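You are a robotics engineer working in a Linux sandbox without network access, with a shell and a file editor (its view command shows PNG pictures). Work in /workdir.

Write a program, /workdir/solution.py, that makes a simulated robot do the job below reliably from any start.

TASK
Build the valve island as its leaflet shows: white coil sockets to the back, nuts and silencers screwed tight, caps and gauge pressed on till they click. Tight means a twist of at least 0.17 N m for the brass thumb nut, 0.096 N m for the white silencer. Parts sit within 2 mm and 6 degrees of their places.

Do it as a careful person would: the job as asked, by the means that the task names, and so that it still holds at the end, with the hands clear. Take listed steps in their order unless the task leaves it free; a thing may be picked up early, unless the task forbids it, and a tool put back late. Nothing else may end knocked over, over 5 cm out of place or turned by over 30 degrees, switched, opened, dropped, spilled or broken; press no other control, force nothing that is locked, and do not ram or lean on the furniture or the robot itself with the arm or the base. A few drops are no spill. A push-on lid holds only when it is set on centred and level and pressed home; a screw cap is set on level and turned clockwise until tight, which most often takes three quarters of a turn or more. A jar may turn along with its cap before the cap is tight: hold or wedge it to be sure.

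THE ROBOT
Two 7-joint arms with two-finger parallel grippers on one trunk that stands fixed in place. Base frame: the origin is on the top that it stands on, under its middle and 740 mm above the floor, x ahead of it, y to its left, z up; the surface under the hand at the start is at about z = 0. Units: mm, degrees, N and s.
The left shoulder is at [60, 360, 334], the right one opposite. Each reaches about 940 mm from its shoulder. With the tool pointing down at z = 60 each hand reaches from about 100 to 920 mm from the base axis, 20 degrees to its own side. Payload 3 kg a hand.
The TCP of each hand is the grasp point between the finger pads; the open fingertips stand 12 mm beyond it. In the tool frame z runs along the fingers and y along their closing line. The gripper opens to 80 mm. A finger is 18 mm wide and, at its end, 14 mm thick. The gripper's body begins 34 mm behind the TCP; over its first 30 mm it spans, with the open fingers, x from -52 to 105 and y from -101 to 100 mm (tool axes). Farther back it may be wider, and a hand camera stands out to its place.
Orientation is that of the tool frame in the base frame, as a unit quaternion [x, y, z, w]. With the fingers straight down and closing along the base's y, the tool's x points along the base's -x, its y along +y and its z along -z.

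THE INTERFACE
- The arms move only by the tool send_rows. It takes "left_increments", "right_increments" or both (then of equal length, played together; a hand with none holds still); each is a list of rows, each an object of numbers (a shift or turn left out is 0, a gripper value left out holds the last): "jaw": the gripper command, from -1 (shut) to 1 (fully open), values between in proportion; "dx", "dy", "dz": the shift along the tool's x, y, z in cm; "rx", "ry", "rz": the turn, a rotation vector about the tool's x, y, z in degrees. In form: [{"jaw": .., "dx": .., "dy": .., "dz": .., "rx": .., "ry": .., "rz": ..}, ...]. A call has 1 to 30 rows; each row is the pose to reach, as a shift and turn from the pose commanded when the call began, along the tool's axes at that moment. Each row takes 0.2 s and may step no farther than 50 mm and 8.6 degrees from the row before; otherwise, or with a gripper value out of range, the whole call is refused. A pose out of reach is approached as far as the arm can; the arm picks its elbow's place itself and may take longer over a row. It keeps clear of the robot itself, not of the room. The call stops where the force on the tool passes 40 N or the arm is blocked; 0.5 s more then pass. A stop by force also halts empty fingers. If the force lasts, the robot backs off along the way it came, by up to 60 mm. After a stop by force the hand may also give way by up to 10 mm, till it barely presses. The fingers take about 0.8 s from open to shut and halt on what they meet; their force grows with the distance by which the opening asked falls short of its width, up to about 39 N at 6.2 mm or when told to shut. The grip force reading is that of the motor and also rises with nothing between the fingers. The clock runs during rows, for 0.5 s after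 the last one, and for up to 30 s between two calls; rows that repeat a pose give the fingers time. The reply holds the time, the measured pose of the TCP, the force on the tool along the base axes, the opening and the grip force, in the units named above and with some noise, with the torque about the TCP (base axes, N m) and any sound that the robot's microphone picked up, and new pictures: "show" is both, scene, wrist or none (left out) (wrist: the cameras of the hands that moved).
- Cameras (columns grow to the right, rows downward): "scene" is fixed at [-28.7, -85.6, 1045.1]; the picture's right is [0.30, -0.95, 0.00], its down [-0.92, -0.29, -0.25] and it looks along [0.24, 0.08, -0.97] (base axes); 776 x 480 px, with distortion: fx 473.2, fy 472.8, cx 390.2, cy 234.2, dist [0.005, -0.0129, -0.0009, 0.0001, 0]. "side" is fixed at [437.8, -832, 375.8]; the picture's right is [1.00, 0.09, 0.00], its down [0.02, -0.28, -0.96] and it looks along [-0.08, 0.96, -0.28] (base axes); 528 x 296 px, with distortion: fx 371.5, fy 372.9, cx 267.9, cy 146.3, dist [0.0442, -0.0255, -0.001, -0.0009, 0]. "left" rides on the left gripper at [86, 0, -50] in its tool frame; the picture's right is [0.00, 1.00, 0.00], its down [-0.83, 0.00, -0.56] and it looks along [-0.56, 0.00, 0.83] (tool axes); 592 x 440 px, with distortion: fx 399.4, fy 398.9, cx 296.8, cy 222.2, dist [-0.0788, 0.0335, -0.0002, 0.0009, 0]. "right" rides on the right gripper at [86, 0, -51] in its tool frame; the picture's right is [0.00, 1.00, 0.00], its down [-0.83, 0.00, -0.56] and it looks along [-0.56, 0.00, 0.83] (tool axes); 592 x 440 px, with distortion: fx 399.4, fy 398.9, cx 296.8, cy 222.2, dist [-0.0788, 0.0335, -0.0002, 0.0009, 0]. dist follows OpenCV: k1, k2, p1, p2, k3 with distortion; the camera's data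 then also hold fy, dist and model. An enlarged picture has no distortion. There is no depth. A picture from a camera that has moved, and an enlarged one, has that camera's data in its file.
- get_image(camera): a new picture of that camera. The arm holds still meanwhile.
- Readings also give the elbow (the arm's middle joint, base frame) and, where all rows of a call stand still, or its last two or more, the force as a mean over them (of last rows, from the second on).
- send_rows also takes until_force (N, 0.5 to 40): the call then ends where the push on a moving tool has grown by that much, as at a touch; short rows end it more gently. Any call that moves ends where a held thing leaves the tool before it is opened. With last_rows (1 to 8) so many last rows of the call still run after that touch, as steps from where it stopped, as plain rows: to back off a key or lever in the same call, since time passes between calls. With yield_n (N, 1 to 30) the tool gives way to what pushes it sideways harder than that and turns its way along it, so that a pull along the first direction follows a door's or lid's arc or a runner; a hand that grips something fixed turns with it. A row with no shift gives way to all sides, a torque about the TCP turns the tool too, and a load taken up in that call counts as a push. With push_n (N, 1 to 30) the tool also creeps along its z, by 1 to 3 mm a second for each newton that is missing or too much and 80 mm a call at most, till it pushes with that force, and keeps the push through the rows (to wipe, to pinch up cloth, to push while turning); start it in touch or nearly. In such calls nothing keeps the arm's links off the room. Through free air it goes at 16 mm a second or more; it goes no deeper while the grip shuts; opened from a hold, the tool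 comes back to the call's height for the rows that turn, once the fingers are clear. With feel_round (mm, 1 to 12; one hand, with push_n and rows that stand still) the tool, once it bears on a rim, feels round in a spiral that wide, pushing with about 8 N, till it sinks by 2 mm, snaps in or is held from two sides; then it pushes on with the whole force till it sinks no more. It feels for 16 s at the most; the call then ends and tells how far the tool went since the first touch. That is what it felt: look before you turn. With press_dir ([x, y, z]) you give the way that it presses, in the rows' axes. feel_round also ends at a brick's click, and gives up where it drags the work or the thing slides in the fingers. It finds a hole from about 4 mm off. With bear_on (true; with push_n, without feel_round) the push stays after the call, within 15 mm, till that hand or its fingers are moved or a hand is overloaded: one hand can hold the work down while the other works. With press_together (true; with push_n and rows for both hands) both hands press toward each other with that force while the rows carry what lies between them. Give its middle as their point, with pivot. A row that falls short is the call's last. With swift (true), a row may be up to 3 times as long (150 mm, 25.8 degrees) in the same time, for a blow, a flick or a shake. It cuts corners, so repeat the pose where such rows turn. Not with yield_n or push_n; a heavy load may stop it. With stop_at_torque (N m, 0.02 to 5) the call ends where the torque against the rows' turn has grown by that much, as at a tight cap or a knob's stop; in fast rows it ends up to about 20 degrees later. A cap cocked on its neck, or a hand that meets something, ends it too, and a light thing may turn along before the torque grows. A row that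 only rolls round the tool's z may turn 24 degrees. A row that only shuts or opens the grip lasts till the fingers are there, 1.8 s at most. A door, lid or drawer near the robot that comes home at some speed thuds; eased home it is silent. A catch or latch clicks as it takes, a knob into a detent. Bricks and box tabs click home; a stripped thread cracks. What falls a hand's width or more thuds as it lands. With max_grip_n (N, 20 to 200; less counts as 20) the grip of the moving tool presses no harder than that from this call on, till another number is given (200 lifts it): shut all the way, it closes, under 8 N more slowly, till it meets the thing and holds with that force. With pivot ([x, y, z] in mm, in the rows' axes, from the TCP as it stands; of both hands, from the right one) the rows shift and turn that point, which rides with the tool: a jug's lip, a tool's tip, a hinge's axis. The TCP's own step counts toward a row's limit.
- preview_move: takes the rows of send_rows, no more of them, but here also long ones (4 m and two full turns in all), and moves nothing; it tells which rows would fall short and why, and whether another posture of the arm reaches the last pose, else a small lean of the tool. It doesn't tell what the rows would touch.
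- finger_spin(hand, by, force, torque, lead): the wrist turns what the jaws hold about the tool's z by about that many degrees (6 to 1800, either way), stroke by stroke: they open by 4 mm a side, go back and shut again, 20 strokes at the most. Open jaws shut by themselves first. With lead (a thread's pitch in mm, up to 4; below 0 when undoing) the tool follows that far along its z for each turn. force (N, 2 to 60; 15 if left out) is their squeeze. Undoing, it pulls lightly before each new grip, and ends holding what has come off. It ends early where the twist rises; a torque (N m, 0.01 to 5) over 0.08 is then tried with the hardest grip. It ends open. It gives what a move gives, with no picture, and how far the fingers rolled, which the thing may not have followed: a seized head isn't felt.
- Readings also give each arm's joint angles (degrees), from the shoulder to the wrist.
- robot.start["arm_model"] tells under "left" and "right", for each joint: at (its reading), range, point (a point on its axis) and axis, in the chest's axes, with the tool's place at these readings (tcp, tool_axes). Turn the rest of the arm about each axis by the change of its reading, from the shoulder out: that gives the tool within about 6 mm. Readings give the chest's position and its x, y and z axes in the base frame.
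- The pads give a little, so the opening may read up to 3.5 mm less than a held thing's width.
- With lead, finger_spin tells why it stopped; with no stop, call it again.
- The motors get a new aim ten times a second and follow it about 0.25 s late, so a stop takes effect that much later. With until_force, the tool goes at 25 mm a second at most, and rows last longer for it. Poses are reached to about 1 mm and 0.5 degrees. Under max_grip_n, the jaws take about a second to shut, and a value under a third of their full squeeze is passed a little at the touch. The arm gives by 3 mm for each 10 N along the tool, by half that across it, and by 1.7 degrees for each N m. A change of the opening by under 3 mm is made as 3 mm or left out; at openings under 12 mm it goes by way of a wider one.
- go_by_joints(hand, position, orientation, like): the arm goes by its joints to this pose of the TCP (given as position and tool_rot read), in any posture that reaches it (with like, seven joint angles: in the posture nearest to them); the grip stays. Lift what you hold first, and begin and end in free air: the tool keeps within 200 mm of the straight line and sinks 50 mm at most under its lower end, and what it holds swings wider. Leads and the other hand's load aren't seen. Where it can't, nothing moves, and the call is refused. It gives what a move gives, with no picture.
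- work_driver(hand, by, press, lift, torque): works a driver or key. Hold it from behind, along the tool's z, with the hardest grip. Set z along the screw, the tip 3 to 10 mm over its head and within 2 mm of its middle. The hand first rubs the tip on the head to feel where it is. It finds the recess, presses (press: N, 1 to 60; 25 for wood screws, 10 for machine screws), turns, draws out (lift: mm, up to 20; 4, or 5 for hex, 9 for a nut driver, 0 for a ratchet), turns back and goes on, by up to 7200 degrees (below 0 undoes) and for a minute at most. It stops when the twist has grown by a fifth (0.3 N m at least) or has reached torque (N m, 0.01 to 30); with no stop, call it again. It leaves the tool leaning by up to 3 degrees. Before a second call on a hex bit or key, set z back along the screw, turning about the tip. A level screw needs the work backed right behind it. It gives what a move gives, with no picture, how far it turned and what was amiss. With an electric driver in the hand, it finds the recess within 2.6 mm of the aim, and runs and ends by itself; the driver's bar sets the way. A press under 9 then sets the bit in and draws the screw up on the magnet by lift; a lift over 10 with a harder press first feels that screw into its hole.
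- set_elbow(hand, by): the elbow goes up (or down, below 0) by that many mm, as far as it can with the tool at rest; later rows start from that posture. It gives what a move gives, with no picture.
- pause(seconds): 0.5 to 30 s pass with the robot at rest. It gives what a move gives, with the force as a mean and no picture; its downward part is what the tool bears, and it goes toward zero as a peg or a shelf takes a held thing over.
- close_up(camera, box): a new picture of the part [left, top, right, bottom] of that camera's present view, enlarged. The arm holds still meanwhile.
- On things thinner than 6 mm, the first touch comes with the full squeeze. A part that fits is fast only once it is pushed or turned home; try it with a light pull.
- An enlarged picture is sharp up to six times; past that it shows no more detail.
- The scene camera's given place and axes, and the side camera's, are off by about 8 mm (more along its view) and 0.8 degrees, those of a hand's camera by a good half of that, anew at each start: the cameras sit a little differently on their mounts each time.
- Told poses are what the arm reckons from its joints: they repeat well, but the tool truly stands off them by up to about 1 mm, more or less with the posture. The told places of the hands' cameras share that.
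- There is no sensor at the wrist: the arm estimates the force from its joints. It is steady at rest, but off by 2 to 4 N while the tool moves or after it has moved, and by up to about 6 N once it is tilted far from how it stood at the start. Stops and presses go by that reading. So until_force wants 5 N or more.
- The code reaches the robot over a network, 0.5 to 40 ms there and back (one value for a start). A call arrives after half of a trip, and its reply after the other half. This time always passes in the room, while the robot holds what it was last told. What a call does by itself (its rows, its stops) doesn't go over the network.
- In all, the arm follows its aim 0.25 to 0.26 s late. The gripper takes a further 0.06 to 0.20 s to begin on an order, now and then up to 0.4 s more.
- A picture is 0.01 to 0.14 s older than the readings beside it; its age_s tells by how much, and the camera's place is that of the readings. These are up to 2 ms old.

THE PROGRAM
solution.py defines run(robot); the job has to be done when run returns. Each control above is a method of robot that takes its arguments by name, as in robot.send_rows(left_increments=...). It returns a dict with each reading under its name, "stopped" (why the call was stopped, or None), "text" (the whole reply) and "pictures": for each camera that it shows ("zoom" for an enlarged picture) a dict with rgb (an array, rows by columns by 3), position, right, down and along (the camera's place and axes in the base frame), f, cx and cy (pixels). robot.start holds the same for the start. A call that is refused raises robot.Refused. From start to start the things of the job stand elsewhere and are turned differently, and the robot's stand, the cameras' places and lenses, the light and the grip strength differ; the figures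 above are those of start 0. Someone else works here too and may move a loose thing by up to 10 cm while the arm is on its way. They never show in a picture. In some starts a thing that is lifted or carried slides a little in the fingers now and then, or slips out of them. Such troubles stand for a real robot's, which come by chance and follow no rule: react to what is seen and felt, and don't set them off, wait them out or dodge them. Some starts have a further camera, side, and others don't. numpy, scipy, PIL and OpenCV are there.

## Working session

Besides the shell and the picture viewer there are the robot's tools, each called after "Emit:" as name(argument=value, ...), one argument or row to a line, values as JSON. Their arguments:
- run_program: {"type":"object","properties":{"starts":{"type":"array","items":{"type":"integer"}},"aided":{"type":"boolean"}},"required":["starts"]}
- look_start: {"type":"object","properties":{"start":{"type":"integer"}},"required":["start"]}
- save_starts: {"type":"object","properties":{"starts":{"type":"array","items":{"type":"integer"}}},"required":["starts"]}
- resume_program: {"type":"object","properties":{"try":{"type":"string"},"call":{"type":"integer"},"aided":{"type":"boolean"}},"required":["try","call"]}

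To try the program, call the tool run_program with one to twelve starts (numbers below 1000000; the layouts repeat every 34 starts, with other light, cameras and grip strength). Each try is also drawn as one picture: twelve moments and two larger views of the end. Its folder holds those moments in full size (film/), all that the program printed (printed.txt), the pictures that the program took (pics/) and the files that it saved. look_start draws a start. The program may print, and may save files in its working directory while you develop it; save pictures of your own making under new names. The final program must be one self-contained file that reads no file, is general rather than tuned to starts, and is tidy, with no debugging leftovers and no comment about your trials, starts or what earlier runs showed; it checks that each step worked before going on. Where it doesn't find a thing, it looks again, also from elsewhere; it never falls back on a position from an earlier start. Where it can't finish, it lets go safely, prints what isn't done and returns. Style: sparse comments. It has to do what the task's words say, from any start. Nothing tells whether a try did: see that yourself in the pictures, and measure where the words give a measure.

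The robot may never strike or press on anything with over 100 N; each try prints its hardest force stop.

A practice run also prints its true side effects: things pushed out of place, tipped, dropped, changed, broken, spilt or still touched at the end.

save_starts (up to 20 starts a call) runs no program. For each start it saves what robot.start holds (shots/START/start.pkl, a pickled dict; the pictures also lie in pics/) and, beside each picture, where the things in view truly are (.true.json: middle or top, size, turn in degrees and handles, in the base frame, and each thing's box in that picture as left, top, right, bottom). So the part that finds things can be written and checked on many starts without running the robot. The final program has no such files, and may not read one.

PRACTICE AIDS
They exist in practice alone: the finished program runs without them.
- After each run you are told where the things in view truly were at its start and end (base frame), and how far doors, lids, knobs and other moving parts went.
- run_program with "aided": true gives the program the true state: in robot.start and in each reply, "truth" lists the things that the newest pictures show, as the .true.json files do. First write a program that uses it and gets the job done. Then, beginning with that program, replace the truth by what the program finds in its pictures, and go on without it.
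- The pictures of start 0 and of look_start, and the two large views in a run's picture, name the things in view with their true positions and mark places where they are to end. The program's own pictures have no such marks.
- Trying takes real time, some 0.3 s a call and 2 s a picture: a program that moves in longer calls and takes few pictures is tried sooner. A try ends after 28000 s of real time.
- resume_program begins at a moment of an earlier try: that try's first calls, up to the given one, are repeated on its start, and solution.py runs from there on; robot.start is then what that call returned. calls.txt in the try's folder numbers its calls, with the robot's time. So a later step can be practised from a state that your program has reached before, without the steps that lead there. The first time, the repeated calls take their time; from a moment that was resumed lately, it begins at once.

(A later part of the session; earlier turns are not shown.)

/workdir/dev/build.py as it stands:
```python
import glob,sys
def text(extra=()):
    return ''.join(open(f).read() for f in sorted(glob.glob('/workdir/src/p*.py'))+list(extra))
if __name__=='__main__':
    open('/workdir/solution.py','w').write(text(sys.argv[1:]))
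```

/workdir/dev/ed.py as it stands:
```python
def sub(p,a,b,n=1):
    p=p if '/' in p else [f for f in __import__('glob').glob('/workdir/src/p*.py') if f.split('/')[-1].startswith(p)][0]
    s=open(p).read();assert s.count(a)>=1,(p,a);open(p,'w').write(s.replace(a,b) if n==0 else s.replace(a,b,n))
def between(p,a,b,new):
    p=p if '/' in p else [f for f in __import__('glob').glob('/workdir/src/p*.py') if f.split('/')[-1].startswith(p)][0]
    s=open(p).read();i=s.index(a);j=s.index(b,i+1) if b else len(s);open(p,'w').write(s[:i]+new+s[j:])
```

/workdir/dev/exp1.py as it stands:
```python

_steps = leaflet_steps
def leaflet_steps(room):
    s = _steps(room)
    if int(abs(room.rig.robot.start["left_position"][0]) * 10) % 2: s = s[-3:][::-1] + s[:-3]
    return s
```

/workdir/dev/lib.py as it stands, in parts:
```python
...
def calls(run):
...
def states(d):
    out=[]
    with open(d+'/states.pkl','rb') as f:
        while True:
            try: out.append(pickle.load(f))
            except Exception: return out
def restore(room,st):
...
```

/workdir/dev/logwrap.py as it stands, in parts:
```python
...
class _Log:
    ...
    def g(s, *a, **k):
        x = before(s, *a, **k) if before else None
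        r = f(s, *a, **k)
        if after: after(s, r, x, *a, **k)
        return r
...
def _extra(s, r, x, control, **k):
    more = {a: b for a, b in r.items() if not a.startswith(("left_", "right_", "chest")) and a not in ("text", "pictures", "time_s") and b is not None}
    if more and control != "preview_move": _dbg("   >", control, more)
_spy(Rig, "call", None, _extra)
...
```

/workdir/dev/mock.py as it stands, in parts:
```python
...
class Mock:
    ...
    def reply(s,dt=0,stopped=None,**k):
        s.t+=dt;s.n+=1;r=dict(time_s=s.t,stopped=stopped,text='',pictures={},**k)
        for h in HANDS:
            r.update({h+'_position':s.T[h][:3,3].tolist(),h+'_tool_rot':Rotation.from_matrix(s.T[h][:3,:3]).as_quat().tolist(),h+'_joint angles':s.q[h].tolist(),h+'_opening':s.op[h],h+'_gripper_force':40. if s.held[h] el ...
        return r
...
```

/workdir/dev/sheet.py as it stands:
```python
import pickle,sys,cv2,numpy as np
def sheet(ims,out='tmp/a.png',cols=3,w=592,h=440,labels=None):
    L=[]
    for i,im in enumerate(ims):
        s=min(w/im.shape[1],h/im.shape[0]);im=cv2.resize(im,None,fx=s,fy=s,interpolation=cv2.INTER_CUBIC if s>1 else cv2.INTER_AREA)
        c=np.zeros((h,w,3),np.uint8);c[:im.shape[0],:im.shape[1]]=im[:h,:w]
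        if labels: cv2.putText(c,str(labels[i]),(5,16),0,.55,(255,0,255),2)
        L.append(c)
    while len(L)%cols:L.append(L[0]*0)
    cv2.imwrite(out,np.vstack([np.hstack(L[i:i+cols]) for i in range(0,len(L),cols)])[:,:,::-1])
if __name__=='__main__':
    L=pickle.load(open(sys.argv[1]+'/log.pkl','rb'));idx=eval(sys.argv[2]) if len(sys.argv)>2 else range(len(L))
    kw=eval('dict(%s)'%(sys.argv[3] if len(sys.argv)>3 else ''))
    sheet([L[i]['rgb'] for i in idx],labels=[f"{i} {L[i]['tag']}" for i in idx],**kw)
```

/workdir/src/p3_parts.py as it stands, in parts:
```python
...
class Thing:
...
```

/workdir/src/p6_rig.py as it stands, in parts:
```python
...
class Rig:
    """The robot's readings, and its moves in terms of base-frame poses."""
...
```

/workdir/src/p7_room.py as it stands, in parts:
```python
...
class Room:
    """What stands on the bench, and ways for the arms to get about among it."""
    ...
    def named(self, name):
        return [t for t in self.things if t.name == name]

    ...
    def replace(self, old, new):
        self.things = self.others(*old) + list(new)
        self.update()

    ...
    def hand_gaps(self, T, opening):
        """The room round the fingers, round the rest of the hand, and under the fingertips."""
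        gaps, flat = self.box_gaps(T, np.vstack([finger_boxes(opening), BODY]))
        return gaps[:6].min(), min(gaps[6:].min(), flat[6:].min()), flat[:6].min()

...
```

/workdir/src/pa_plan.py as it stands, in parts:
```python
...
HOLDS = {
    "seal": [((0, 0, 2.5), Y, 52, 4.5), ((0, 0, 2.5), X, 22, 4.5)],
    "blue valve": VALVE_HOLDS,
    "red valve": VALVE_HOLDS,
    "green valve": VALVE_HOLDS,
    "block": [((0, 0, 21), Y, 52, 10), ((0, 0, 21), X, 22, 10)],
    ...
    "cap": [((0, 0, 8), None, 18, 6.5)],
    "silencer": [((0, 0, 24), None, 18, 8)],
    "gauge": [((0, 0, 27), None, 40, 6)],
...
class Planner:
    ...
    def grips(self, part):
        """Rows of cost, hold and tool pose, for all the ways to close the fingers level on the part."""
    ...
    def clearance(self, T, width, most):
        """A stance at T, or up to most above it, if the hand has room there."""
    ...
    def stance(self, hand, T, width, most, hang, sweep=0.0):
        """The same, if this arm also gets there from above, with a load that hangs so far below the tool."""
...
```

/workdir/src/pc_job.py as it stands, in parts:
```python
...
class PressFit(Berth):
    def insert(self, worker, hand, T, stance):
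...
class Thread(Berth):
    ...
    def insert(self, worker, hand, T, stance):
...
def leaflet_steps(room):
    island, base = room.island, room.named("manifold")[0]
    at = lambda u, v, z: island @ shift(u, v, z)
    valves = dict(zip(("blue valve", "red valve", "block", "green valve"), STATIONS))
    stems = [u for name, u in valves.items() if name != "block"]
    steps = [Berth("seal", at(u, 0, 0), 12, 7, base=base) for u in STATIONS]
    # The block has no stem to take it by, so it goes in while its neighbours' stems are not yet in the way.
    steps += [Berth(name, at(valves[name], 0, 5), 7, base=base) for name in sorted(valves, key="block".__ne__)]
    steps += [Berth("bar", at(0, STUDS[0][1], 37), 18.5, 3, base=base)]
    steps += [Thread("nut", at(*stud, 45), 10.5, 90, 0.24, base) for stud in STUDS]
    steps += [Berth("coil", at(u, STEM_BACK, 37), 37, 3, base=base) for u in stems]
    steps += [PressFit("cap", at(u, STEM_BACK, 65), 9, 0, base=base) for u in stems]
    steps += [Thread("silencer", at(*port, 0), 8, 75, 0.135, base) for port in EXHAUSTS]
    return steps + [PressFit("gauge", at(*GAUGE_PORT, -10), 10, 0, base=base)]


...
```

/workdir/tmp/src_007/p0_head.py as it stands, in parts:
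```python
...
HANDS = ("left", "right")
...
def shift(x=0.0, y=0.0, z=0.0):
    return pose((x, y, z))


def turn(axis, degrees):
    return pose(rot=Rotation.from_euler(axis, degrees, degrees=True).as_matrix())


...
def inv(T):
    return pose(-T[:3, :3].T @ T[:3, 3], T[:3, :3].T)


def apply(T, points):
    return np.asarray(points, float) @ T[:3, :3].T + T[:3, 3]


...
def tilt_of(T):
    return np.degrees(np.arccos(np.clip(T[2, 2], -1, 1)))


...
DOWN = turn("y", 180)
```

```bash
cd /workdir/dev; cat > t11.py <<'E'
from mock import *
def room_of(d,n,k=-1):
    m=Mock(n);room=Room(Rig(m));S=[s for s in states(d) if s['tag']=='step'];restore(room,S[k]);return room
if __name__=='__main__':
  for n,name in ((20,'nut'),(1,'silencer')):
    room=room_of(f'/workdir/tmp/m/{n}',n);P=Planner(room);steps=leaflet_steps(room)
    print(n,room.island[:3,3])
    for t in room.named(name): print(t.name,t.fitted,t.centre,apply(inv(room.island),t.centre),tilt_of(t.T))
    for b in [s for s in steps if s.name==name]:
        print('berth',apply(inv(room.island),b.T[:3,3]))
        for yaw in range(0,360,15):
            hold=HOLDS[name][0];T=shift(*apply(b.T,hold[0]))@turn('z',yaw)@DOWN@shift(z=hold[3]-12)
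            c=P.clearance(T,hold[2],0);print(yaw,np.round(room.hand_gaps(T,hold[2]+5),1),c and c.opening,[bool(P.stance(h,T,hold[2],0,20,b.sweep)) for h in HANDS],end=';  ') if yaw<180 else print(yaw,[int(bool(P.stance(h,T,hold[2],0,20,b.sweep))) for h in HANDS],end='; ')
        print()
E
timeout 300 python3 -u t11.py | sed 's/ \+/ /g; s/False/0/g; s/True/1/g'
```

```text
20 [275.94 23.95 28.07]
nut 0 [ 444.09 -113.95 7.57] [137.89 168.15 -20.57] 8.054484469784713e-06
nut 1 [260.92 111.94 80.57] [-88. -15. 52.5] 0.03565578607419772
berth [-88. -15. 45.]
0 [ 2. 19.1 75. ] 38.5 [0, 0]; 15 [ 2. 19. 75.] 33.5 [0, 0]; 30 [ 2. 19. 75.] 33.5 [0, 1]; 45 [ 2. 19. 75.] 33.5 [0, 1]; 60 [ 2.3 19. 75. ] 33.5 [0, 1]; 75 [ 2.6 19.2 75. ] 38.5 [0, 1]; 90 [ 2.6 18.8 75. ] 38.5 [0, 1]; 105 [ 2.6 17. 75. ] 38.5 [0, 1]; 120 [ 2.3 17. 75. ] 38.5 [0, 1]; 135 [ 2. 20. 75.] 38.5 [0, 1]; 150 [ 2. 25. 75.] 38.5 [1, 1]; 165 [ 2. 22. 75.] 38.5 [1, 1]; 180 [1, 1]; 195 [1, 1]; 210 [1, 1]; 225 [1, 1]; 240 [0, 1]; 255 [0, 1]; 270 [0, 1]; 285 [0, 1]; 300 [0, 1]; 315 [0, 1]; 330 [0, 0]; 345 [0, 0]; 
berth [ 88. -15. 45.]
0 [ 2. 19.1 75. ] 38.5 [1, 0]; 15 [ 2. 21.7 75. ] 38.5 [1, 0]; 30 [ 2. 25. 75.] 38.5 [1, 1]; 45 [ 2. 25. 75.] 38.5 [1, 1]; 60 [ 2.3 25. 75. ] 38.5 [1, 1]; 75 [ 4.5 25. 75. ] 38.5 [1, 1]; 90 [ 7. 21.9 75. ] 38.5 [0, 1]; 105 [ 4.5 19.1 75. ] 38.5 [0, 1]; 120 [ 2.3 19. 75. ] 33.5 [0, 1]; 135 [ 2. 19. 75.] 33.5 [1, 1]; 150 [ 2. 19. 75.] 33.5 [1, 1]; 165 [ 2. 19. 75.] 33.5 [1, 1]; 180 [1, 1]; 195 [1, 1]; 210 [1, 1]; 225 [1, 1]; 240 [1, 1]; 255 [1, 1]; 270 [1, 1]; 285 [1, 1]; 300 [1, 1]; 315 [1, 0]; 330 [1, 0]; 345 [1, 0]; 
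1 [299.24 23.29 28.07]
silencer 0 [ 351.59 -159.05 9.08] [182.37 52.27 -18.94] 90.00037728043674
silencer 0 [201.55 14.5 9.08] [ 8.75 -97.69 -18.97] 90.00018063115442
berth [128. -23. 0.]
0 [-7. 1. 43.9] None [0, 0]; 15 [-4.6 2. 43.9] None [0, 0]; 30 [ 3.7 2. 43.9] None [0, 0]; 45 [10.7 2. 43.9] None [0, 0]; 60 [15.4 3.9 43.9] 32 [0, 0]; 75 [16. 5.8 43.9] 32 [0, 0]; 90 [16. 5.2 43.9] 32 [0, 0]; 105 [13.3 2.4 43.9] None [0, 0]; 120 [ 7.4 2. 43.9] None [0, 0]; 135 [-0.6 -3. 43.9] None [0, 0]; 150 [ -7. -12. 43.9] None [0, 0]; 165 [ -7. -11.6 43.9] None [0, 0]; 180 [0, 0]; 195 [0, 0]; 210 [0, 0]; 225 [0, 0]; 240 [0, 0]; 255 [0, 0]; 270 [0, 0]; 285 [0, 0]; 300 [0, 0]; 315 [0, 0]; 330 [0, 0]; 345 [0, 0]; 
berth [128. 23. -0.]
0 [ 14.8 -12. 44. ] None [0, 0]; 15 [ 5.6 -12. 44. ] None [0, 0]; 30 [ 2.3 -3. 44. ] None [0, 0]; 45 [ 3.4 2. 44. ] None [0, 0]; 60 [ 2.5 2. 44. ] None [0, 0]; 75 [ 7.2 2. 44. ] None [0, 0]; 90 [16. 5.1 44. ] 32 [0, 0]; 105 [16. 13.4 44. ] 32 [0, 0]; 120 [16. 11.3 44. ] 32 [0, 0]; 135 [16. 15. 44.] 32 [0, 0]; 150 [16. 3.2 44. ] None [0, 0]; 165 [16. -3. 44.] None [0, 0]; 180 [0, 0]; 195 [0, 0]; 210 [0, 0]; 225 [0, 0]; 240 [0, 0]; 255 [0, 0]; 270 [0, 0]; 285 [0, 0]; 300 [0, 0]; 315 [0, 0]; 330 [0, 0]; 345 [0, 0]; 
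```

```bash
cd /workdir/dev; cat > /tmp/x.py <<'E'
from t11 import *
room=room_of('/workdir/tmp/m/20',20);P=Planner(room)
t=[t for t in room.named('nut') if t.loose][0]
print([(o.name,apply(inv(room.island),o.centre).round()) for o in room.things if np.linalg.norm(o.centre-t.centre)<160 or o.name=='leaflet'])
G=P.grips(t);g=np.array([room.hand_gaps(T,h[2]+5) for c,h,T in G]);m=np.minimum(np.minimum(g[:,0],g[:,1]-3),g[:,2]);print(np.sort(m)[-5:],(m>.9).sum(),g.max(0))
E
PYTHONPATH=. python3 /tmp/x.py
```

```text
Traceback (most recent call last):
  File "/tmp/x.py", line 1, in <module>
    from t11 import *
  File "/workdir/dev/t11.py", line 1, in <module>
    from mock import *
  File "/workdir/dev/mock.py", line 2, in <module>
    from lib import *
  File "/workdir/dev/lib.py", line 4, in <module>
    for _f in sorted(glob.glob('/workdir/src/p*.py')): exec(compile(open(_f).read(),_f,'exec'))
                                                       ~~~~^^^^^^^^^^^^^^^^^^^^^^^^^^^^^^^^^^^^
  File "/workdir/src/p0_head.py", line 5, in <module>
    import cv2
ModuleNotFoundError: No module named 'cv2'
```

```bash
cd /workdir/dev; cp /tmp/x.py x.py; python3 x.py
```

```text
[('leaflet', array([ -0., 312., 100.])), ('leaflet', array([682., 310., 100.])), ('holder', array([245., 143., -21.])), ('nut', array([138., 168., -21.])), ('silencer', array([ 14., 168., -19.])), ('silencer', array([245., 144.,  -1.]))]
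[-2.52 -2.09 -1.43 -1.38 -1.38] 0 [ 2.51 19.54  2.  ]
```

```bash
cd /workdir; python3 - <<'E'
import sys; sys.path.insert(0,'dev')
from ed import *
sub('pa','"silencer": [((0, 0, 24), None, 18, 8)],','"silencer": [((0, 0, 24), None, 18, 8), ((0, 0, 28), None, 18, 5.5)],')
E
cd dev; cat > x.py <<'E'
from t11 import *
room=room_of('/workdir/tmp/m/1',1);P=Planner(room);steps=leaflet_steps(room)
for b in [s for s in steps if s.name=='silencer']:
    hold=HOLDS['silencer'][1]
    for yaw in range(0,360,15):
        T=shift(*apply(b.T,hold[0]))@turn('z',yaw)@DOWN@shift(z=hold[3]-12)
        print(yaw,''.join(str(int(bool(P.stance(h,T,hold[2],0,20,b.sweep)))) for h in HANDS),end='; ')
    print()
    room.replace([],[Thing('silencer',b.T)])
E
python3 x.py; cd ..; python3 dev/build.py dev/logwrap.py dev/exp1.py
```

```text
0 00; 15 00; 30 00; 45 00; 60 00; 75 00; 90 00; 105 00; 120 01; 135 00; 150 00; 165 00; 180 00; 195 00; 210 00; 225 00; 240 00; 255 00; 270 00; 285 00; 300 00; 315 00; 330 00; 345 00; 
0 00; 15 00; 30 00; 45 00; 60 00; 75 00; 90 00; 105 00; 120 00; 135 00; 150 11; 165 00; 180 00; 195 00; 210 00; 225 00; 240 00; 255 00; 270 00; 285 00; 300 00; 315 00; 330 00; 345 00; 
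```

```bash
cd /workdir; sed -i 's/8, 75, 0.135, base/8, 60, 0.135, base/' src/pc_job.py; python3 dev/build.py dev/logwrap.py dev/exp1.py; python3 -c "import ast;ast.parse(open('solution.py').read())"; wc solution.py
```

```text
  2213  13304 107514 solution.py
```

Emit:
run_program(
  starts=[1,2,6,20,21,27],
)

```text
start 1: the program ran to its end; ended at 399 s after 142 calls; force stops 0; side effects: none; picture: runs/008_start1/film.png
truly, at the start (base frame, mm): orange seal plate middle [357.0, 367.0, 17.0], turned -105.0 degrees; orange seal plate middle [343.0, 317.0, 17.0], turned -105.0 degrees; orange seal plate middle [330.0, 266.0, 17.0], turned -105.0 degrees; orange seal plate middle [316.0, 216.0, 17.0], turned -105.0 degrees; blue valve middle [90.0, 176.0, 35.0], turned 2.0 degrees; red valve middle [581.0, 301.0, 35.0], turned 44.0 degrees; green valve middle [133.0, 64.0, 35.0], turned 137.0 degrees; black blanking block middle [231.0, 402.0, 16.0], turned 105.0 degrees; clamp bar middle [404.0, 274.0, 18.0], turned -105.0 degrees; solenoid coil middle [180.0, -58.0, 14.0], turned -57.0 degrees; solenoid coil middle [291.0, -215.0, 14.0], turned -118.0 degrees; solenoid coil middle [286.0, -398.0, 14.0], turned 135.0 degrees; brass thumb nut middle [428.0, 48.0, 8.0], turned -78.0 degrees; brass thumb nut middle [132.0, -115.0, 8.0], turned -59.0 degrees; yellow coil cap middle [409.0, -55.0, 7.0], turned -116.0 degrees; yellow coil cap middle [283.0, -172.0, 7.0], turned -104.0 degrees
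truly, at the end (base frame, mm): orange seal plate middle [357.0, 367.0, 17.0], turned -105.0 degrees; orange seal plate middle [343.0, 317.0, 17.0], turned -105.0 degrees; orange seal plate middle [330.0, 266.0, 17.0], turned -105.0 degrees; orange seal plate middle [316.0, 216.0, 17.0], turned -105.0 degrees; blue valve middle [90.0, 176.0, 35.0], turned 2.0 degrees; red valve middle [581.0, 301.0, 35.0], turned 44.0 degrees; green valve middle [133.0, 64.0, 35.0], turned 137.0 degrees; black blanking block middle [231.0, 402.0, 16.0], turned 105.0 degrees; clamp bar middle [404.0, 274.0, 18.0], turned -105.0 degrees; solenoid coil middle [180.0, -58.0, 14.0], turned -57.0 degrees; solenoid coil middle [291.0, -215.0, 14.0], turned -118.0 degrees; solenoid coil middle [284.0, -402.0, 14.0], turned 136.0 degrees; brass thumb nut middle [428.0, 48.0, 8.0], turned -78.0 degrees; brass thumb nut middle [132.0, -115.0, 8.0], turned -59.0 degrees; yellow coil cap middle [409.0, -55.0, 7.0], turned -116.0 degrees; yellow coil cap middle [283.0, -172.0, 7.0], turned -104.0 degrees
gauge: the gauge slipped out of the fingers
Not done: gauge, silencer, silencer, seal, seal, seal, seal, block, blue valve, red valve, green valve, bar, nut, nut, coil, coil, coil, cap, cap, cap
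wall 1783 cpu 206

start 2: the simulator could not run this start; take another

start 6: the simulator could not run this start; take another

start 20: the simulator could not run this start; take another

start 21: the program ran to its end; ended at 625 s after 282 calls; force stops 0; side effects: vi silencer is still touched; picture: runs/008_start21/film.png
truly, at the start (base frame, mm): orange seal plate middle [343.0, 371.0, 17.0], turned -85.0 degrees; orange seal plate middle [347.0, 319.0, 17.0], turned -85.0 degrees; orange seal plate middle [351.0, 267.0, 17.0], turned -85.0 degrees; orange seal plate middle [356.0, 215.0, 17.0], turned -85.0 degrees; blue valve middle [252.0, 345.0, 35.0], turned 68.0 degrees; red valve middle [174.0, 219.0, 35.0], turned 83.0 degrees; green valve middle [543.0, 283.0, 35.0], turned -96.0 degrees; black blanking block middle [432.0, -14.0, 16.0], turned 68.0 degrees; clamp bar middle [419.0, 299.0, 18.0], turned -85.0 degrees; solenoid coil middle [303.0, -148.0, 14.0], turned -45.0 degrees; solenoid coil middle [281.0, -196.0, 14.0], turned -91.0 degrees; solenoid coil middle [357.0, -337.0, 14.0], turned -147.0 degrees; brass thumb nut middle [136.0, -175.0, 8.0], turned -47.0 degrees; brass thumb nut middle [210.0, -229.0, 8.0], turned -115.0 degrees; yellow coil cap middle [348.0, 38.0, 7.0], turned -6.0 degrees; yellow coil cap middle [352.0, -224.0, 7.0], turned 87.0 degrees
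truly, at the end (base frame, mm): orange seal plate middle [343.0, 371.0, 17.0], turned -85.0 degrees; orange seal plate middle [347.0, 319.0, 17.0], turned -85.0 degrees; orange seal plate middle [351.0, 267.0, 17.0], turned -85.0 degrees; orange seal plate middle [356.0, 215.0, 17.0], turned -85.0 degrees; blue valve middle [252.0, 345.0, 35.0], turned 68.0 degrees; red valve middle [174.0, 219.0, 35.0], turned 83.0 degrees; green valve middle [543.0, 283.0, 35.0], turned -96.0 degrees; black blanking block middle [432.0, -14.0, 16.0], turned 68.0 degrees; clamp bar middle [419.0, 299.0, 18.0], turned -85.0 degrees; solenoid coil middle [303.0, -148.0, 14.0], turned -45.0 degrees; solenoid coil middle [281.0, -196.0, 14.0], turned -91.0 degrees; solenoid coil middle [357.0, -337.0, 14.0], turned -147.0 degrees; brass thumb nut middle [136.0, -175.0, 8.0], turned -47.0 degrees; brass thumb nut middle [210.0, -229.0, 8.0], turned -115.0 degrees; yellow coil cap middle [348.0, 38.0, 7.0], turned -6.0 degrees; yellow coil cap middle [352.0, -224.0, 7.0], turned 87.0 degrees
silencer: the silencer slipped out of the fingers
silencer: the silencer is not where it was
silencer: the silencer is not where it was
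silencer: the silencer slipped out of the fingers
silencer: the silencer does not sit well in the fingers
Stopped: no place to put the silencer down
Not done: silencer, seal, seal, seal, seal, block, blue valve, red valve, green valve, bar, nut, nut, coil, coil, coil, cap, cap, cap
wall 1512 cpu 77

start 27: the program ran to its end; ended at 391 s after 253 calls; force stops 0; side effects: none; picture: runs/008_start27/film.png
truly, at the start (base frame, mm): orange seal plate middle [354.0, 418.0, 17.0], turned -86.0 degrees; orange seal plate middle [357.0, 366.0, 17.0], turned -86.0 degrees; orange seal plate middle [361.0, 315.0, 17.0], turned -86.0 degrees; orange seal plate middle [364.0, 263.0, 17.0], turned -86.0 degrees; blue valve middle [277.0, 230.0, 35.0], turned -11.0 degrees; red valve middle [204.0, 396.0, 35.0], turned 38.0 degrees; green valve middle [88.0, 210.0, 35.0], turned -174.0 degrees; black blanking block middle [419.0, 109.0, 16.0], turned 13.0 degrees; clamp bar middle [429.0, 345.0, 18.0], turned -86.0 degrees; solenoid coil middle [388.0, -20.0, 14.0], turned -19.0 degrees; solenoid coil middle [339.0, -160.0, 14.0], turned -119.0 degrees; solenoid coil middle [433.0, -298.0, 14.0], turned 91.0 degrees; brass thumb nut middle [469.0, 18.0, 8.0], turned -34.0 degrees; brass thumb nut middle [250.0, -163.0, 8.0], turned 103.0 degrees; yellow coil cap middle [381.0, -97.0, 7.0], turned -15.0 degrees; yellow coil cap middle [290.0, -259.0, 7.0], turned 127.0 degrees
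truly, at the end (base frame, mm): orange seal plate middle [293.0, 13.0, 31.0], turned 90.0 degrees; orange seal plate middle [293.0, 47.0, 31.0], turned 90.0 degrees; orange seal plate middle [293.0, 81.0, 31.0], turned 89.0 degrees; orange seal plate middle [293.0, -21.0, 31.0], turned -90.0 degrees; blue valve middle [277.0, 230.0, 35.0], turned -11.0 degrees; red valve middle [204.0, 396.0, 35.0], turned 38.0 degrees; green valve middle [88.0, 210.0, 35.0], turned -174.0 degrees; black blanking block middle [419.0, 109.0, 16.0], turned 13.0 degrees; clamp bar middle [429.0, 345.0, 18.0], turned -86.0 degrees; solenoid coil middle [388.0, -20.0, 14.0], turned -19.0 degrees; solenoid coil middle [339.0, -160.0, 14.0], turned -119.0 degrees; solenoid coil middle [433.0, -298.0, 14.0], turned 91.0 degrees; brass thumb nut middle [469.0, 18.0, 8.0], turned -34.0 degrees; brass thumb nut middle [250.0, -163.0, 8.0], turned 103.0 degrees; yellow coil cap middle [381.0, -97.0, 7.0], turned -15.0 degrees; yellow coil cap middle [290.0, -259.0, 7.0], turned 127.0 degrees
block: the block is not where it was
block: the block is not where it was
block: the block is not where it was
block: the block is not where it was
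block: the block is not where it was
block: the block is not where it was
block: the block is not where it was
block: the block is not where it was
block: the block is not where it was
block: the block is not where it was
Not done: block, blue valve, red valve, green valve, bar, nut, nut, coil, coil, coil, cap, cap, cap, silencer, silencer, gauge
wall 1553 cpu 81
```

```bash
cd /workdir; ls runs | grep 008; cut -c1-420 runs/008_start21/dbg.txt | grep -v "^[0-9]*    > " | head -90
```

```text
008_start1
008_start21
008_start27
60 STEP gauge t 98.3
60  plan right at [ 576. -255.   18.] tilt 0 slant 0 0 w 40 54 lift 0.0 0.0 cost 3.83 to manifold
66   confirm [1.2  0.52 0.37] 0.78
76   in_hand [-0.27  0.09 -0.18 -0.18 -0.05 -0.01] 0.88 op [80.0, 38.4]
76   drift [-0.02  0.03 -0.29 -0.   -0.    0.  ]
78   stop 13.85
79    # pause z [-128.84    0.5    25.11] F [0.7, 0.4, -0.7] op 38.4 | 
80    # send_rows z [-129.44    0.4    23.91] F [0.1, 0.8, -1.5] op 38.4 | right joints allow a turn about the tool's z of: [160.0, -240.0] / heard: snap / stopped in row 5 (right hand): the force on the tool changed by as much as was asked; the commanded pose now lies on the row's line, as far along as the tool got
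80   stop 10.8
81    # pause z [-129.44    0.4    23.91] F [2.9, 4.8, -4.0] op 38.4 | 
83    # send_rows z [-129.34    0.4    23.81] F [-0.5, 0.3, 0.3] op 38.4 | right joints allow a turn about the tool's z of: [160.0, -240.0] / the right tool went since the first touch: [0.0, 0.0, -0.1] / stopped in row 3 (right hand): it sank and bears again, or is held from two sides; the commanded pose is now the measured one
84    # pause z [-129.34    0.4    23.81] F [-0.5, 0.3, 0.4] op 38.4 | 
85    # send_rows z [-129.15    0.5    33.91] F [1.0, 2.0, -0.9] op 38.4 | right joints allow a turn about the tool's z of: [160.0, -240.0] / heard: pop
86    # pause z [-129.15    0.4    33.61] F [1.0, 2.1, -0.9] op 38.4 | 
89   drift [ 0.13  0.   -0.03  0.    0.    0.01]
89   verify [ 0.34  0.59  1.05  0.13 -0.06 -0.  ] 0.87
90 STEP silencer t 167.9
90  plan left at [ 431. -157.   27.] tilt 0 slant 0 0 w 18 32 lift 0.0 0.0 cost 2.97 to manifold
98   confirm [-0.19 -0.19  2.56] 0.6
101   TROUBLE the silencer slipped out of the fingers
102  search silencer [ 430.25 -156.23   97.52]
109  found [ 431. -156.   27.] 0 0.55
109  plan left at [ 431. -156.   27.] tilt 0 slant 0 0 w 18 32 lift 0.0 0.0 cost 3.08 to manifold
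116   confirm [ 0.64 -0.68  2.67] 0.61
124   in_hand [-0.07 -0.06 -0.1  -0.05  0.34  0.  ] 0.42 op [17.0, 80.0]
124   drift [ 0.08 -0.17 -0.2  -0.    0.02  0.03]
126   stop 4.72
127    # pause z [128.74  23.68  32.15] F [-0.1, -0.5, -1.3] op 17.0 | 
128    # finger_spin z [128.28  23.85  32.08] F [-1.1, -0.2, -1.6] op 28.2 | fingers rolled: 60.0 / strokes: 1
130    # finger_spin z [128.48  23.25  32.09] F [-0.4, -0.3, -1.3] op 28.0 | fingers rolled: 60.0 / strokes: 1
132    # finger_spin z [128.38  23.15  32.09] F [0.2, -0.1, -0.6] op 28.0 | fingers rolled: 60.0 / strokes: 1
134    # finger_spin z [128.68  23.25  31.99] F [0.6, -0.6, -1.0] op 28.2 | fingers rolled: 60.0 / strokes: 1
136    # finger_spin z [128.38  23.15  31.89] F [-0.4, -0.3, 0.0] op 28.0 | fingers rolled: 60.0 / strokes: 1
138    # finger_spin z [127.68  23.15  32.19] F [0.2, 0.0, -0.7] op 28.0 | fingers rolled: 60.0 / strokes: 1
140    # finger_spin z [127.88  23.15  32.49] F [-1.2, 0.6, -1.2] op 28.0 | fingers rolled: 60.0 / strokes: 1
142    # finger_spin z [127.48  23.15  31.69] F [0.0, 0.8, -1.2] op 28.0 | fingers rolled: 60.0 / strokes: 1
144    # finger_spin z [127.78  23.06  31.89] F [0.5, 0.2, -1.0] op 28.0 | fingers rolled: 60.0 / strokes: 1
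146    # finger_spin z [127.78  23.06  31.69] F [-0.9, 0.0, 0.1] op 28.0 | fingers rolled: 60.0 / strokes: 1
148    # finger_spin z [127.78  23.06  31.89] F [-0.7, -0.2, 0.2] op 28.0 | fingers rolled: 60.0 / strokes: 1
150    # finger_spin z [127.68  22.96  31.19] F [0.5, 0.1, 0.8] op 28.2 | fingers rolled: 60.0 / strokes: 1
152    # finger_spin z [127.88  22.96  31.39] F [-0.6, -0.5, 1.0] op 28.0 | fingers rolled: 60.0 / strokes: 1
154    # finger_spin z [127.48  23.15  30.79] F [0.3, -1.0, -1.4] op 28.0 | fingers rolled: 60.0 / strokes: 1
156    # finger_spin z [128.38  23.06  30.79] F [0.1, 0.1, -0.5] op 28.0 | fingers rolled: 60.0 / strokes: 1
158    # finger_spin z [128.08  22.96  30.8 ] F [-0.6, -0.7, -1.2] op 28.0 | fingers rolled: 60.0 / strokes: 1
160    # finger_spin z [128.08  23.06  30.4 ] F [-1.2, -0.5, -0.6] op 28.0 | fingers rolled: 60.0 / strokes: 1
162    # finger_spin z [128.18  23.06  30.1 ] F [1.0, -1.0, -0.2] op 28.2 | fingers rolled: 60.0 / strokes: 1
164    # finger_spin z [127.85  22.48  30.68] F [0.3, -0.3, -0.6] op 28.0 | fingers rolled: 42.0 / strokes: 2 / stopped: the twist at the wrist rose to the torque asked for
166    # finger_spin z [127.55  22.98  30.48] F [-0.1, -1.0, -1.0] op 28.0 | fingers rolled: 2.0 / strokes: 2 / stopped: the twist at the wrist rose to the torque asked for
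170   drift [ 0.05  0.   -0.31 -0.    0.01  0.05]
170   verify [ 0.02  0.09  0.03  0.13  0.23 -0.  ] 0.67
171 STEP silencer t 426.6
171  plan left at [155. -93.   9.] tilt 90 slant 0 0 w 18 32 lift 0.0 0.0 cost 7.2 to [412.  89.   9.]
176   TROUBLE the silencer is not where it was
177  plan left at [158. -86.   9.] tilt 90 slant 0 0 w 18 32 lift 0.0 0.0 cost 7.3 to [412.  89.   9.]
182   TROUBLE the silencer is not where it was
183  plan left at [177. -35.   9.] tilt 90 slant 0 0 w 18 32 lift 0.0 0.0 cost 7.85 to [411.  88.   9.]
188   confirm [0.1  0.17 0.  ] 0.73
196   in_hand [0. 0. 0. 0. 0. 0.] 0.07 op [16.4, 80.0]
196   drift [0. 0. 0. 0. 0. 0.]
201   drift [0. 0. 0. 0. 0. 0.]
201   verify [ 0.12  0.13  0.29  0.08  0.13 -0.26] 0.57
202  plan right at [420.  80.   9.] tilt 90 slant 0 0 w 18 32 lift 0.0 0.0 cost 3.06 to [428.  89.   9.]
210   confirm [0.14 0.24 0.  ] 0.64
218   in_hand [ 0.14  0.19 -0.05 -0.1   0.91  0.07] 0.32 op [31.6, 16.4]
218   drift [0. 0. 0. 0. 0. 0.]
223   drift [0. 0. 0. 0. 0. 0.]
223   verify [-0.89 -0.4   0.28  0.24  0.42 -0.01] 0.67
224  plan right at [440.  92.   9.] tilt 90 slant 0 0 w 18 32 lift 0.0 0.0 cost 4.05 to [417.  92.   9.]
229   confirm [-0.42 -0.74 -0.  ] 0.66
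237   in_hand [ 0.26  0.19 -0.01 -0.04  0.71 -0.05] 0.39 op [31.6, 16.4]
237   drift [0. 0. 0. 0. 0. 0.]
242   drift [0. 0. 0. 0. 0. 0.]
242   verify [-0.85  0.2   1.03  0.41  0.71 -0.15] 0.65
243  plan right at [427.  98.   9.] tilt 90 slant 0 0 w 18 32 lift 0.0 0.0 cost 1.27 to [414.  90.   9.]
248   confirm [-0.03 -0.04  0.  ] 0.67
251   TROUBLE the silencer slipped out of the fingers
251  search silencer [428.72  97.42 138.58]
258  found [455. 155.   9.] 90 0.66
258  plan right at [455. 155.   9.] tilt 90 slant 20 70 w 18 32 lift 1.0 0.0 cost 23.56 to holder
266   confirm [-0.07 -0.11  0.  ] 0.57
276   in_hand [-0.04  0.26  0.03  0.   -0.19  0.03] 0.58 op [80.0, 16.4]
276   drift [ 0.17  0.23  0.38 -0.    0.01  0.02]
278   stop 7.14
279    # send_rows z [255.54 123.32  20.33] F [-1.3, -1.6, 7.6] op 16.4 | right joints allow a turn about the tool's z of: [110.0, -300.0] / the right tool went since the first touch: [-3.5, -1.2, -3.4]
281   in_hand [  4.16  -0.2   -2.23  -0.14 -12.46  -0.73] 0.39 op [80.0, 16.4]
281   drift [ 1.42 -2.12 -0.   -0.   -0.   -1.5 ]
281   TROUBLE the silencer does not sit well in the fingers
282   TROUBLE no way to set the silencer down
282   TROUBLE no way to set the silencer down
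282   TROUBLE no way to set the silencer down
```

```bash
cd /workdir; cut -c1-200 runs/008_start1/dbg.txt | head -30; echo; cut -c1-200 runs/008_start27/dbg.txt | head -60; for s in 2 6 20; do ls runs/008_start$s 2>/dev/null | head; tail -2 runs/008_start$s/dbg.txt; done
```

```text
7    > get_image {'taken': ''}
12    > get_image {'taken': ''}
14    > get_image {'taken': ''}
17    > get_image {'taken': ''}
20    > get_image {'taken': ''}
22    > get_image {'taken': ''}
25    > get_image {'taken': ''}
27    > get_image {'taken': ''}
30    > get_image {'taken': ''}
34    > get_image {'taken': ''}
38    > get_image {'taken': ''}
41    > get_image {'taken': ''}
43    > get_image {'taken': ''}
45    > get_image {'taken': ''}
47    > get_image {'taken': ''}
51    > get_image {'taken': ''}
56    > get_image {'taken': ''}
58    > get_image {'taken': ''}
61    > get_image {'taken': ''}
61 STEP gauge t 98.9
61  plan left at [ 283. -334.   18.] tilt 0 slant 10 10 w 40 54 lift 0.0 0.0 cost 11.8 to manifold
62    > send_rows {"left joints allow a turn about the tool's z of": [360.0, -240.0]}
68    > send_rows {"left joints allow a turn about the tool's z of": [150.0, -220.0]}
69    > get_image {'taken': ''}
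69   confirm [-1.65 -0.51 -1.72] 0.82
70    > send_rows {"left joints allow a turn about the tool's z of": [150.0, -220.0]}
71    > send_rows {"left joints allow a turn about the tool's z of": [150.0, -220.0]}
72    > send_rows {'stopped': 'stopped in row 7 (left hand): the held thing left the tool; the commanded pose is now the measured one', "left joints allow a turn about the tool's z of": [150.0, -220.0
72   TROUBLE the gauge slipped out of the fingers
73    > send_rows {"left joints allow a turn about the tool's z of": [150.0, -220.0]}

9    > get_image {'taken': ''}
12    > get_image {'taken': ''}
14    > get_image {'taken': ''}
16    > get_image {'taken': ''}
18    > get_image {'taken': ''}
21    > get_image {'taken': ''}
24    > get_image {'taken': ''}
27    > get_image {'taken': ''}
31    > get_image {'taken': ''}
35    > get_image {'taken': ''}
39    > get_image {'taken': ''}
41    > get_image {'taken': ''}
43    > get_image {'taken': ''}
45    > get_image {'taken': ''}
47    > get_image {'taken': ''}
50    > get_image {'taken': ''}
53    > get_image {'taken': ''}
56    > get_image {'taken': ''}
58    > get_image {'taken': ''}
58 STEP seal t 93.3
58  plan right at [361. 315.  16.] tilt 0 slant 0 0 w 52 66 lift 0.0 3.0 cost 7.92 to manifold
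59    > send_rows {"right joints allow a turn about the tool's z of": [170.0, -280.0]}
63    > send_rows {"right joints allow a turn about the tool's z of": [160.0, -200.0]}
64    > get_image {'taken': ''}
64   confirm [ 0.22  0.5  -0.05] 0.94
65    > send_rows {"right joints allow a turn about the tool's z of": [160.0, -200.0]}
66    > send_rows {"right joints allow a turn about the tool's z of": [160.0, -200.0]}
67    > send_rows {"right joints allow a turn about the tool's z of": [160.0, -200.0]}
71    > send_rows {"right joints allow a turn about the tool's z of": [360.0, -40.0]}
72    > send_rows {"right joints allow a turn about the tool's z of": [360.0, -40.0]}
73    > get_image {'taken': ''}
73   in_hand [ 0.09  0.01 -0.32  0.59 -0.41 -0.35] 0.96 op [80.0, 51.6]
73   drift [-0.55 -0.17  0.42 -0.    0.01 -0.01]
74    > send_rows {"right joints allow a turn about the tool's z of": [360.0, -40.0]}
75    > send_rows {"right joints allow a turn about the tool's z of": [360.0, -40.0]}
76    > send_rows {"right joints allow a turn about the tool's z of": [360.0, -40.0]}
77    > send_rows {"right joints allow a turn about the tool's z of": [330.0, -40.0]}
78    > get_image {'taken': ''}
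78   drift [-0.84 -0.04  0.4  -0.   -0.   -0.  ]
78   verify [-0.15 -0.19 -0.14  0.14  0.12 -0.51] 0.98
79    > send_rows {"right joints allow a turn about the tool's z of": [320.0, -40.0]}
79 STEP seal t 150.3
79  plan right at [357. 367.  16.] tilt 0 slant 10 10 w 52 66 lift 0.0 5.0 cost 14.38 to manifold
80    > send_rows {"right joints allow a turn about the tool's z of": [320.0, -40.0]}
84    > send_rows {"right joints allow a turn about the tool's z of": [340.0, -20.0]}
85    > get_image {'taken': ''}
85   confirm [-0.42 -0.41  0.01] 0.9
86    > send_rows {"right joints allow a turn about the tool's z of": [340.0, -20.0]}
87    > send_rows {"right joints allow a turn about the tool's z of": [340.0, -20.0]}
88    > send_rows {"right joints allow a turn about the tool's z of": [340.0, -20.0]}
94    > send_rows {"right joints allow a turn about the tool's z of": [180.0, -220.0]}
95    > send_rows {"right joints allow a turn about the tool's z of": [180.0, -220.0]}
96    > get_image {'taken': ''}
96   in_hand [ 0.78  0.02 -1.4  -1.71  0.09 -0.18] 0.72 op [80.0, 51.6]
96   drift [ 0.25 -0.18  0.03  0.01  0.   -0.  ]
97    > send_rows {"right joints allow a turn about the tool's z of": [180.0, -220.0]}
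98    > send_rows {"right joints allow a turn about the tool's z of": [180.0, -220.0]}
99    > send_rows {"right joints allow a turn about the tool's z of": [180.0, -220.0]}
100    > send_rows {"right joints allow a turn about the tool's z of": [180.0, -190.0]}
101    > get_image {'taken': ''}tail: cannot open 'runs/008_start2/dbg.txt' for reading: No such file or directory
tail: cannot open 'runs/008_start6/dbg.txt' for reading: No such file or directory
tail: cannot open 'runs/008_start20/dbg.txt' for reading: No such file or directory
```

```bash
cd /workdir
sed -i 's/if more and control != "preview_move": _dbg("   >", control, more)/more = {a: str(b)[:70] for a, b in more.items() if "joints allow" not in a and a != "taken"}\n    if more and control not in ("preview_move", "finger_spin"): _dbg("   >", control, more)/' dev/logwrap.py
cat dev/times.py; grep -v "^[0-9]*    > " runs/008_start1/dbg.txt | tail -n +4 | cut -c1-150; grep -v "^[0-9]*    > " runs/008_start27/dbg.txt | sed -n 9,40p | cut -c1-150; cd dev; python3 - <<'E'
from lib import *
for r in ('008_start1','008_start21','008_start27'):
    d={}
    for name,a,rep,dt in calls(r): d.setdefault(name,[]).append(dt)
    print(r,{k:(len(v),round(sum(v)),round(float(np.median(v)),1)) for k,v in d.items()})
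for f in sorted(glob.glob('/workdir/tmp/stock_00*.pkl')):
    print(f[-12:-4],[(n[:3],round(tilt_of(T)),round(T[2,3])) for n,T,s in pickle.load(open(f,'rb')) if n in('silencer','gauge')],end=' ')
E
```

```text
from lib import *
for r in sys.argv[1:]:
    L=calls(r);d={}
    for n,a,rep,dt in L: d.setdefault(n,[]).append(dt)
    print(r,{k:(len(v),round(np.median(v),1),round(sum(v))) for k,v in d.items()})
72   TROUBLE the gauge slipped out of the fingers
73  search gauge [ 280.69 -333.    113.27]
140  found [56.  6. 20.] 90 0.62
79  plan right at [357. 367.  16.] tilt 0 slant 10 10 w 52 66 lift 0.0 5.0 cost 14.38 to manifold
85   confirm [-0.42 -0.41  0.01] 0.9
96   in_hand [ 0.78  0.02 -1.4  -1.71  0.09 -0.18] 0.72 op [80.0, 51.6]
96   drift [ 0.25 -0.18  0.03  0.01  0.   -0.  ]
101   drift [-0.11 -0.1   0.18  0.    0.01  0.01]
101   verify [-0.06  0.04 -0.35  0.03  0.26 -0.05] 0.98
102 STEP seal t 187.4
102  plan right at [354. 419.  16.] tilt 0 slant 20 20 w 52 66 lift 0.0 6.0 cost 18.09 to manifold
108   confirm [-0.35  0.23 -0.07] 0.71
117   in_hand [ 0.83  0.05 -1.38  1.65 -0.18  0.18] 0.64 op [80.0, 51.6]
117   drift [-0.   -0.37  0.07  0.    0.01  0.07]
119   stop 2.12
120    # send_rows z [14.85 -0.88 15.03] F [0.7, -0.7, -1.7] op 51.6 | right joints allow a turn about the tool's z of: [170.0, -220.0] / the right to
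123   drift [-0.01  0.07  0.33  0.    0.01  0.03]
123   verify [ 0.05 -0.01 -0.22  0.54  0.47 -0.31] 0.95
124 STEP seal t 230.6
124  plan right at [364. 262.  16.] tilt 0 slant 20 20 w 22 36 lift 5.0 6.0 cost 18.92 to manifold
130   confirm [ 0.57  0.52 -0.14] 0.96
139   in_hand [ 0.31  0.01 -0.14  0.   -0.17 -0.05] 0.94 op [80.0, 21.5]
139   drift [ 0.01 -0.44  0.12  0.01  0.02 -0.01]
144   drift [-0.01 -0.42 -0.01  0.01  0.02  0.05]
144   verify [ 0.44 -0.02  0.12  0.52 -0.19 -0.02] 0.92
145 STEP block t 261.3
145  plan right at [418. 110.  16.] tilt 0 slant 0 0 w 52 66 lift 0.0 0.0 cost 4.88 to manifold
151   TROUBLE the block is not where it was
152  search block [417.63 110.44  15.54]
157  found [418. 109.  16.] 0 0.65
157  plan right at [418. 109.  16.] tilt 0 slant 0 0 w 52 66 lift 0.0 0.0 cost 4.92 to manifold
162   TROUBLE the block is not where it was
163  search block [418.48 109.45  15.54]
168  found [419. 110.  16.] 0 0.65
168  plan right at [419. 110.  16.] tilt 0 slant 0 0 w 52 66 lift 0.0 0.0 cost 4.93 to manifold
008_start1 {'start': (1, 0, 0.0), 'go_by_joints': (92, 223, 1.8), 'get_image': (42, 1330, 2.1), 'send_rows': (7, 23, 1.8), 'preview_move': (1, 1, 0.6)}
008_start21 {'start': (1, 0, 0.0), 'go_by_joints': (80, 121, 1.4), 'get_image': (47, 1061, 23.6), 'send_rows': (114, 156, 1.0), 'preview_move': (16, 3, 0.1), 'pause': (5, 6, 1.1), 'finger_spin': (20, 90, 4.3)}
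008_start27 {'start': (1, 0, 0.0), 'go_by_joints': (92, 135, 1.2), 'get_image': (57, 1224, 1.1), 'send_rows': (86, 111, 0.9), 'preview_move': (18, 3, 0.1)}
6_start0 [('sil', 90, 9), ('sil', 90, 9), ('gau', 0, 0)] _start12 [('sil', 90, 9), ('sil', 0, 15), ('gau', 0, 0)] _start16 [('sil', 90, 9), ('sil', 0, 15), ('gau', 0, 0)] _start25 [('sil', 90, 9), ('sil', 0, 15), ('gau', 0, 0)] 6_start3 [('sil', 90, 10)] 6_start4 [('sil', 90, 10), ('sil', 0, 16), ('gau', 0, 1)] 6_start7 [('sil', 90, 9), ('sil', 0, 15), ('gau', 0, 0)] 6_start9 [('sil', 90, 9), ('sil', 0, 15), ('gau', 0, 0)] 7_start1 [('sil', 90, 8), ('sil', 0, 14), ('gau', 0, -1)] _start18 [('sil', 90, 9), ('sil', 0, 15), ('gau', 0, 0)] 7_start2 [('sil', 90, 9), ('sil', 90, 9), ('gau', 0, 0)] _start20 [('sil', 90, 9), ('sil', 90, 9), ('gau', 0, 0)] 7_start6 [('sil', 90, 9), ('sil', 0, 15), ('gau', 0, 0)] 
```

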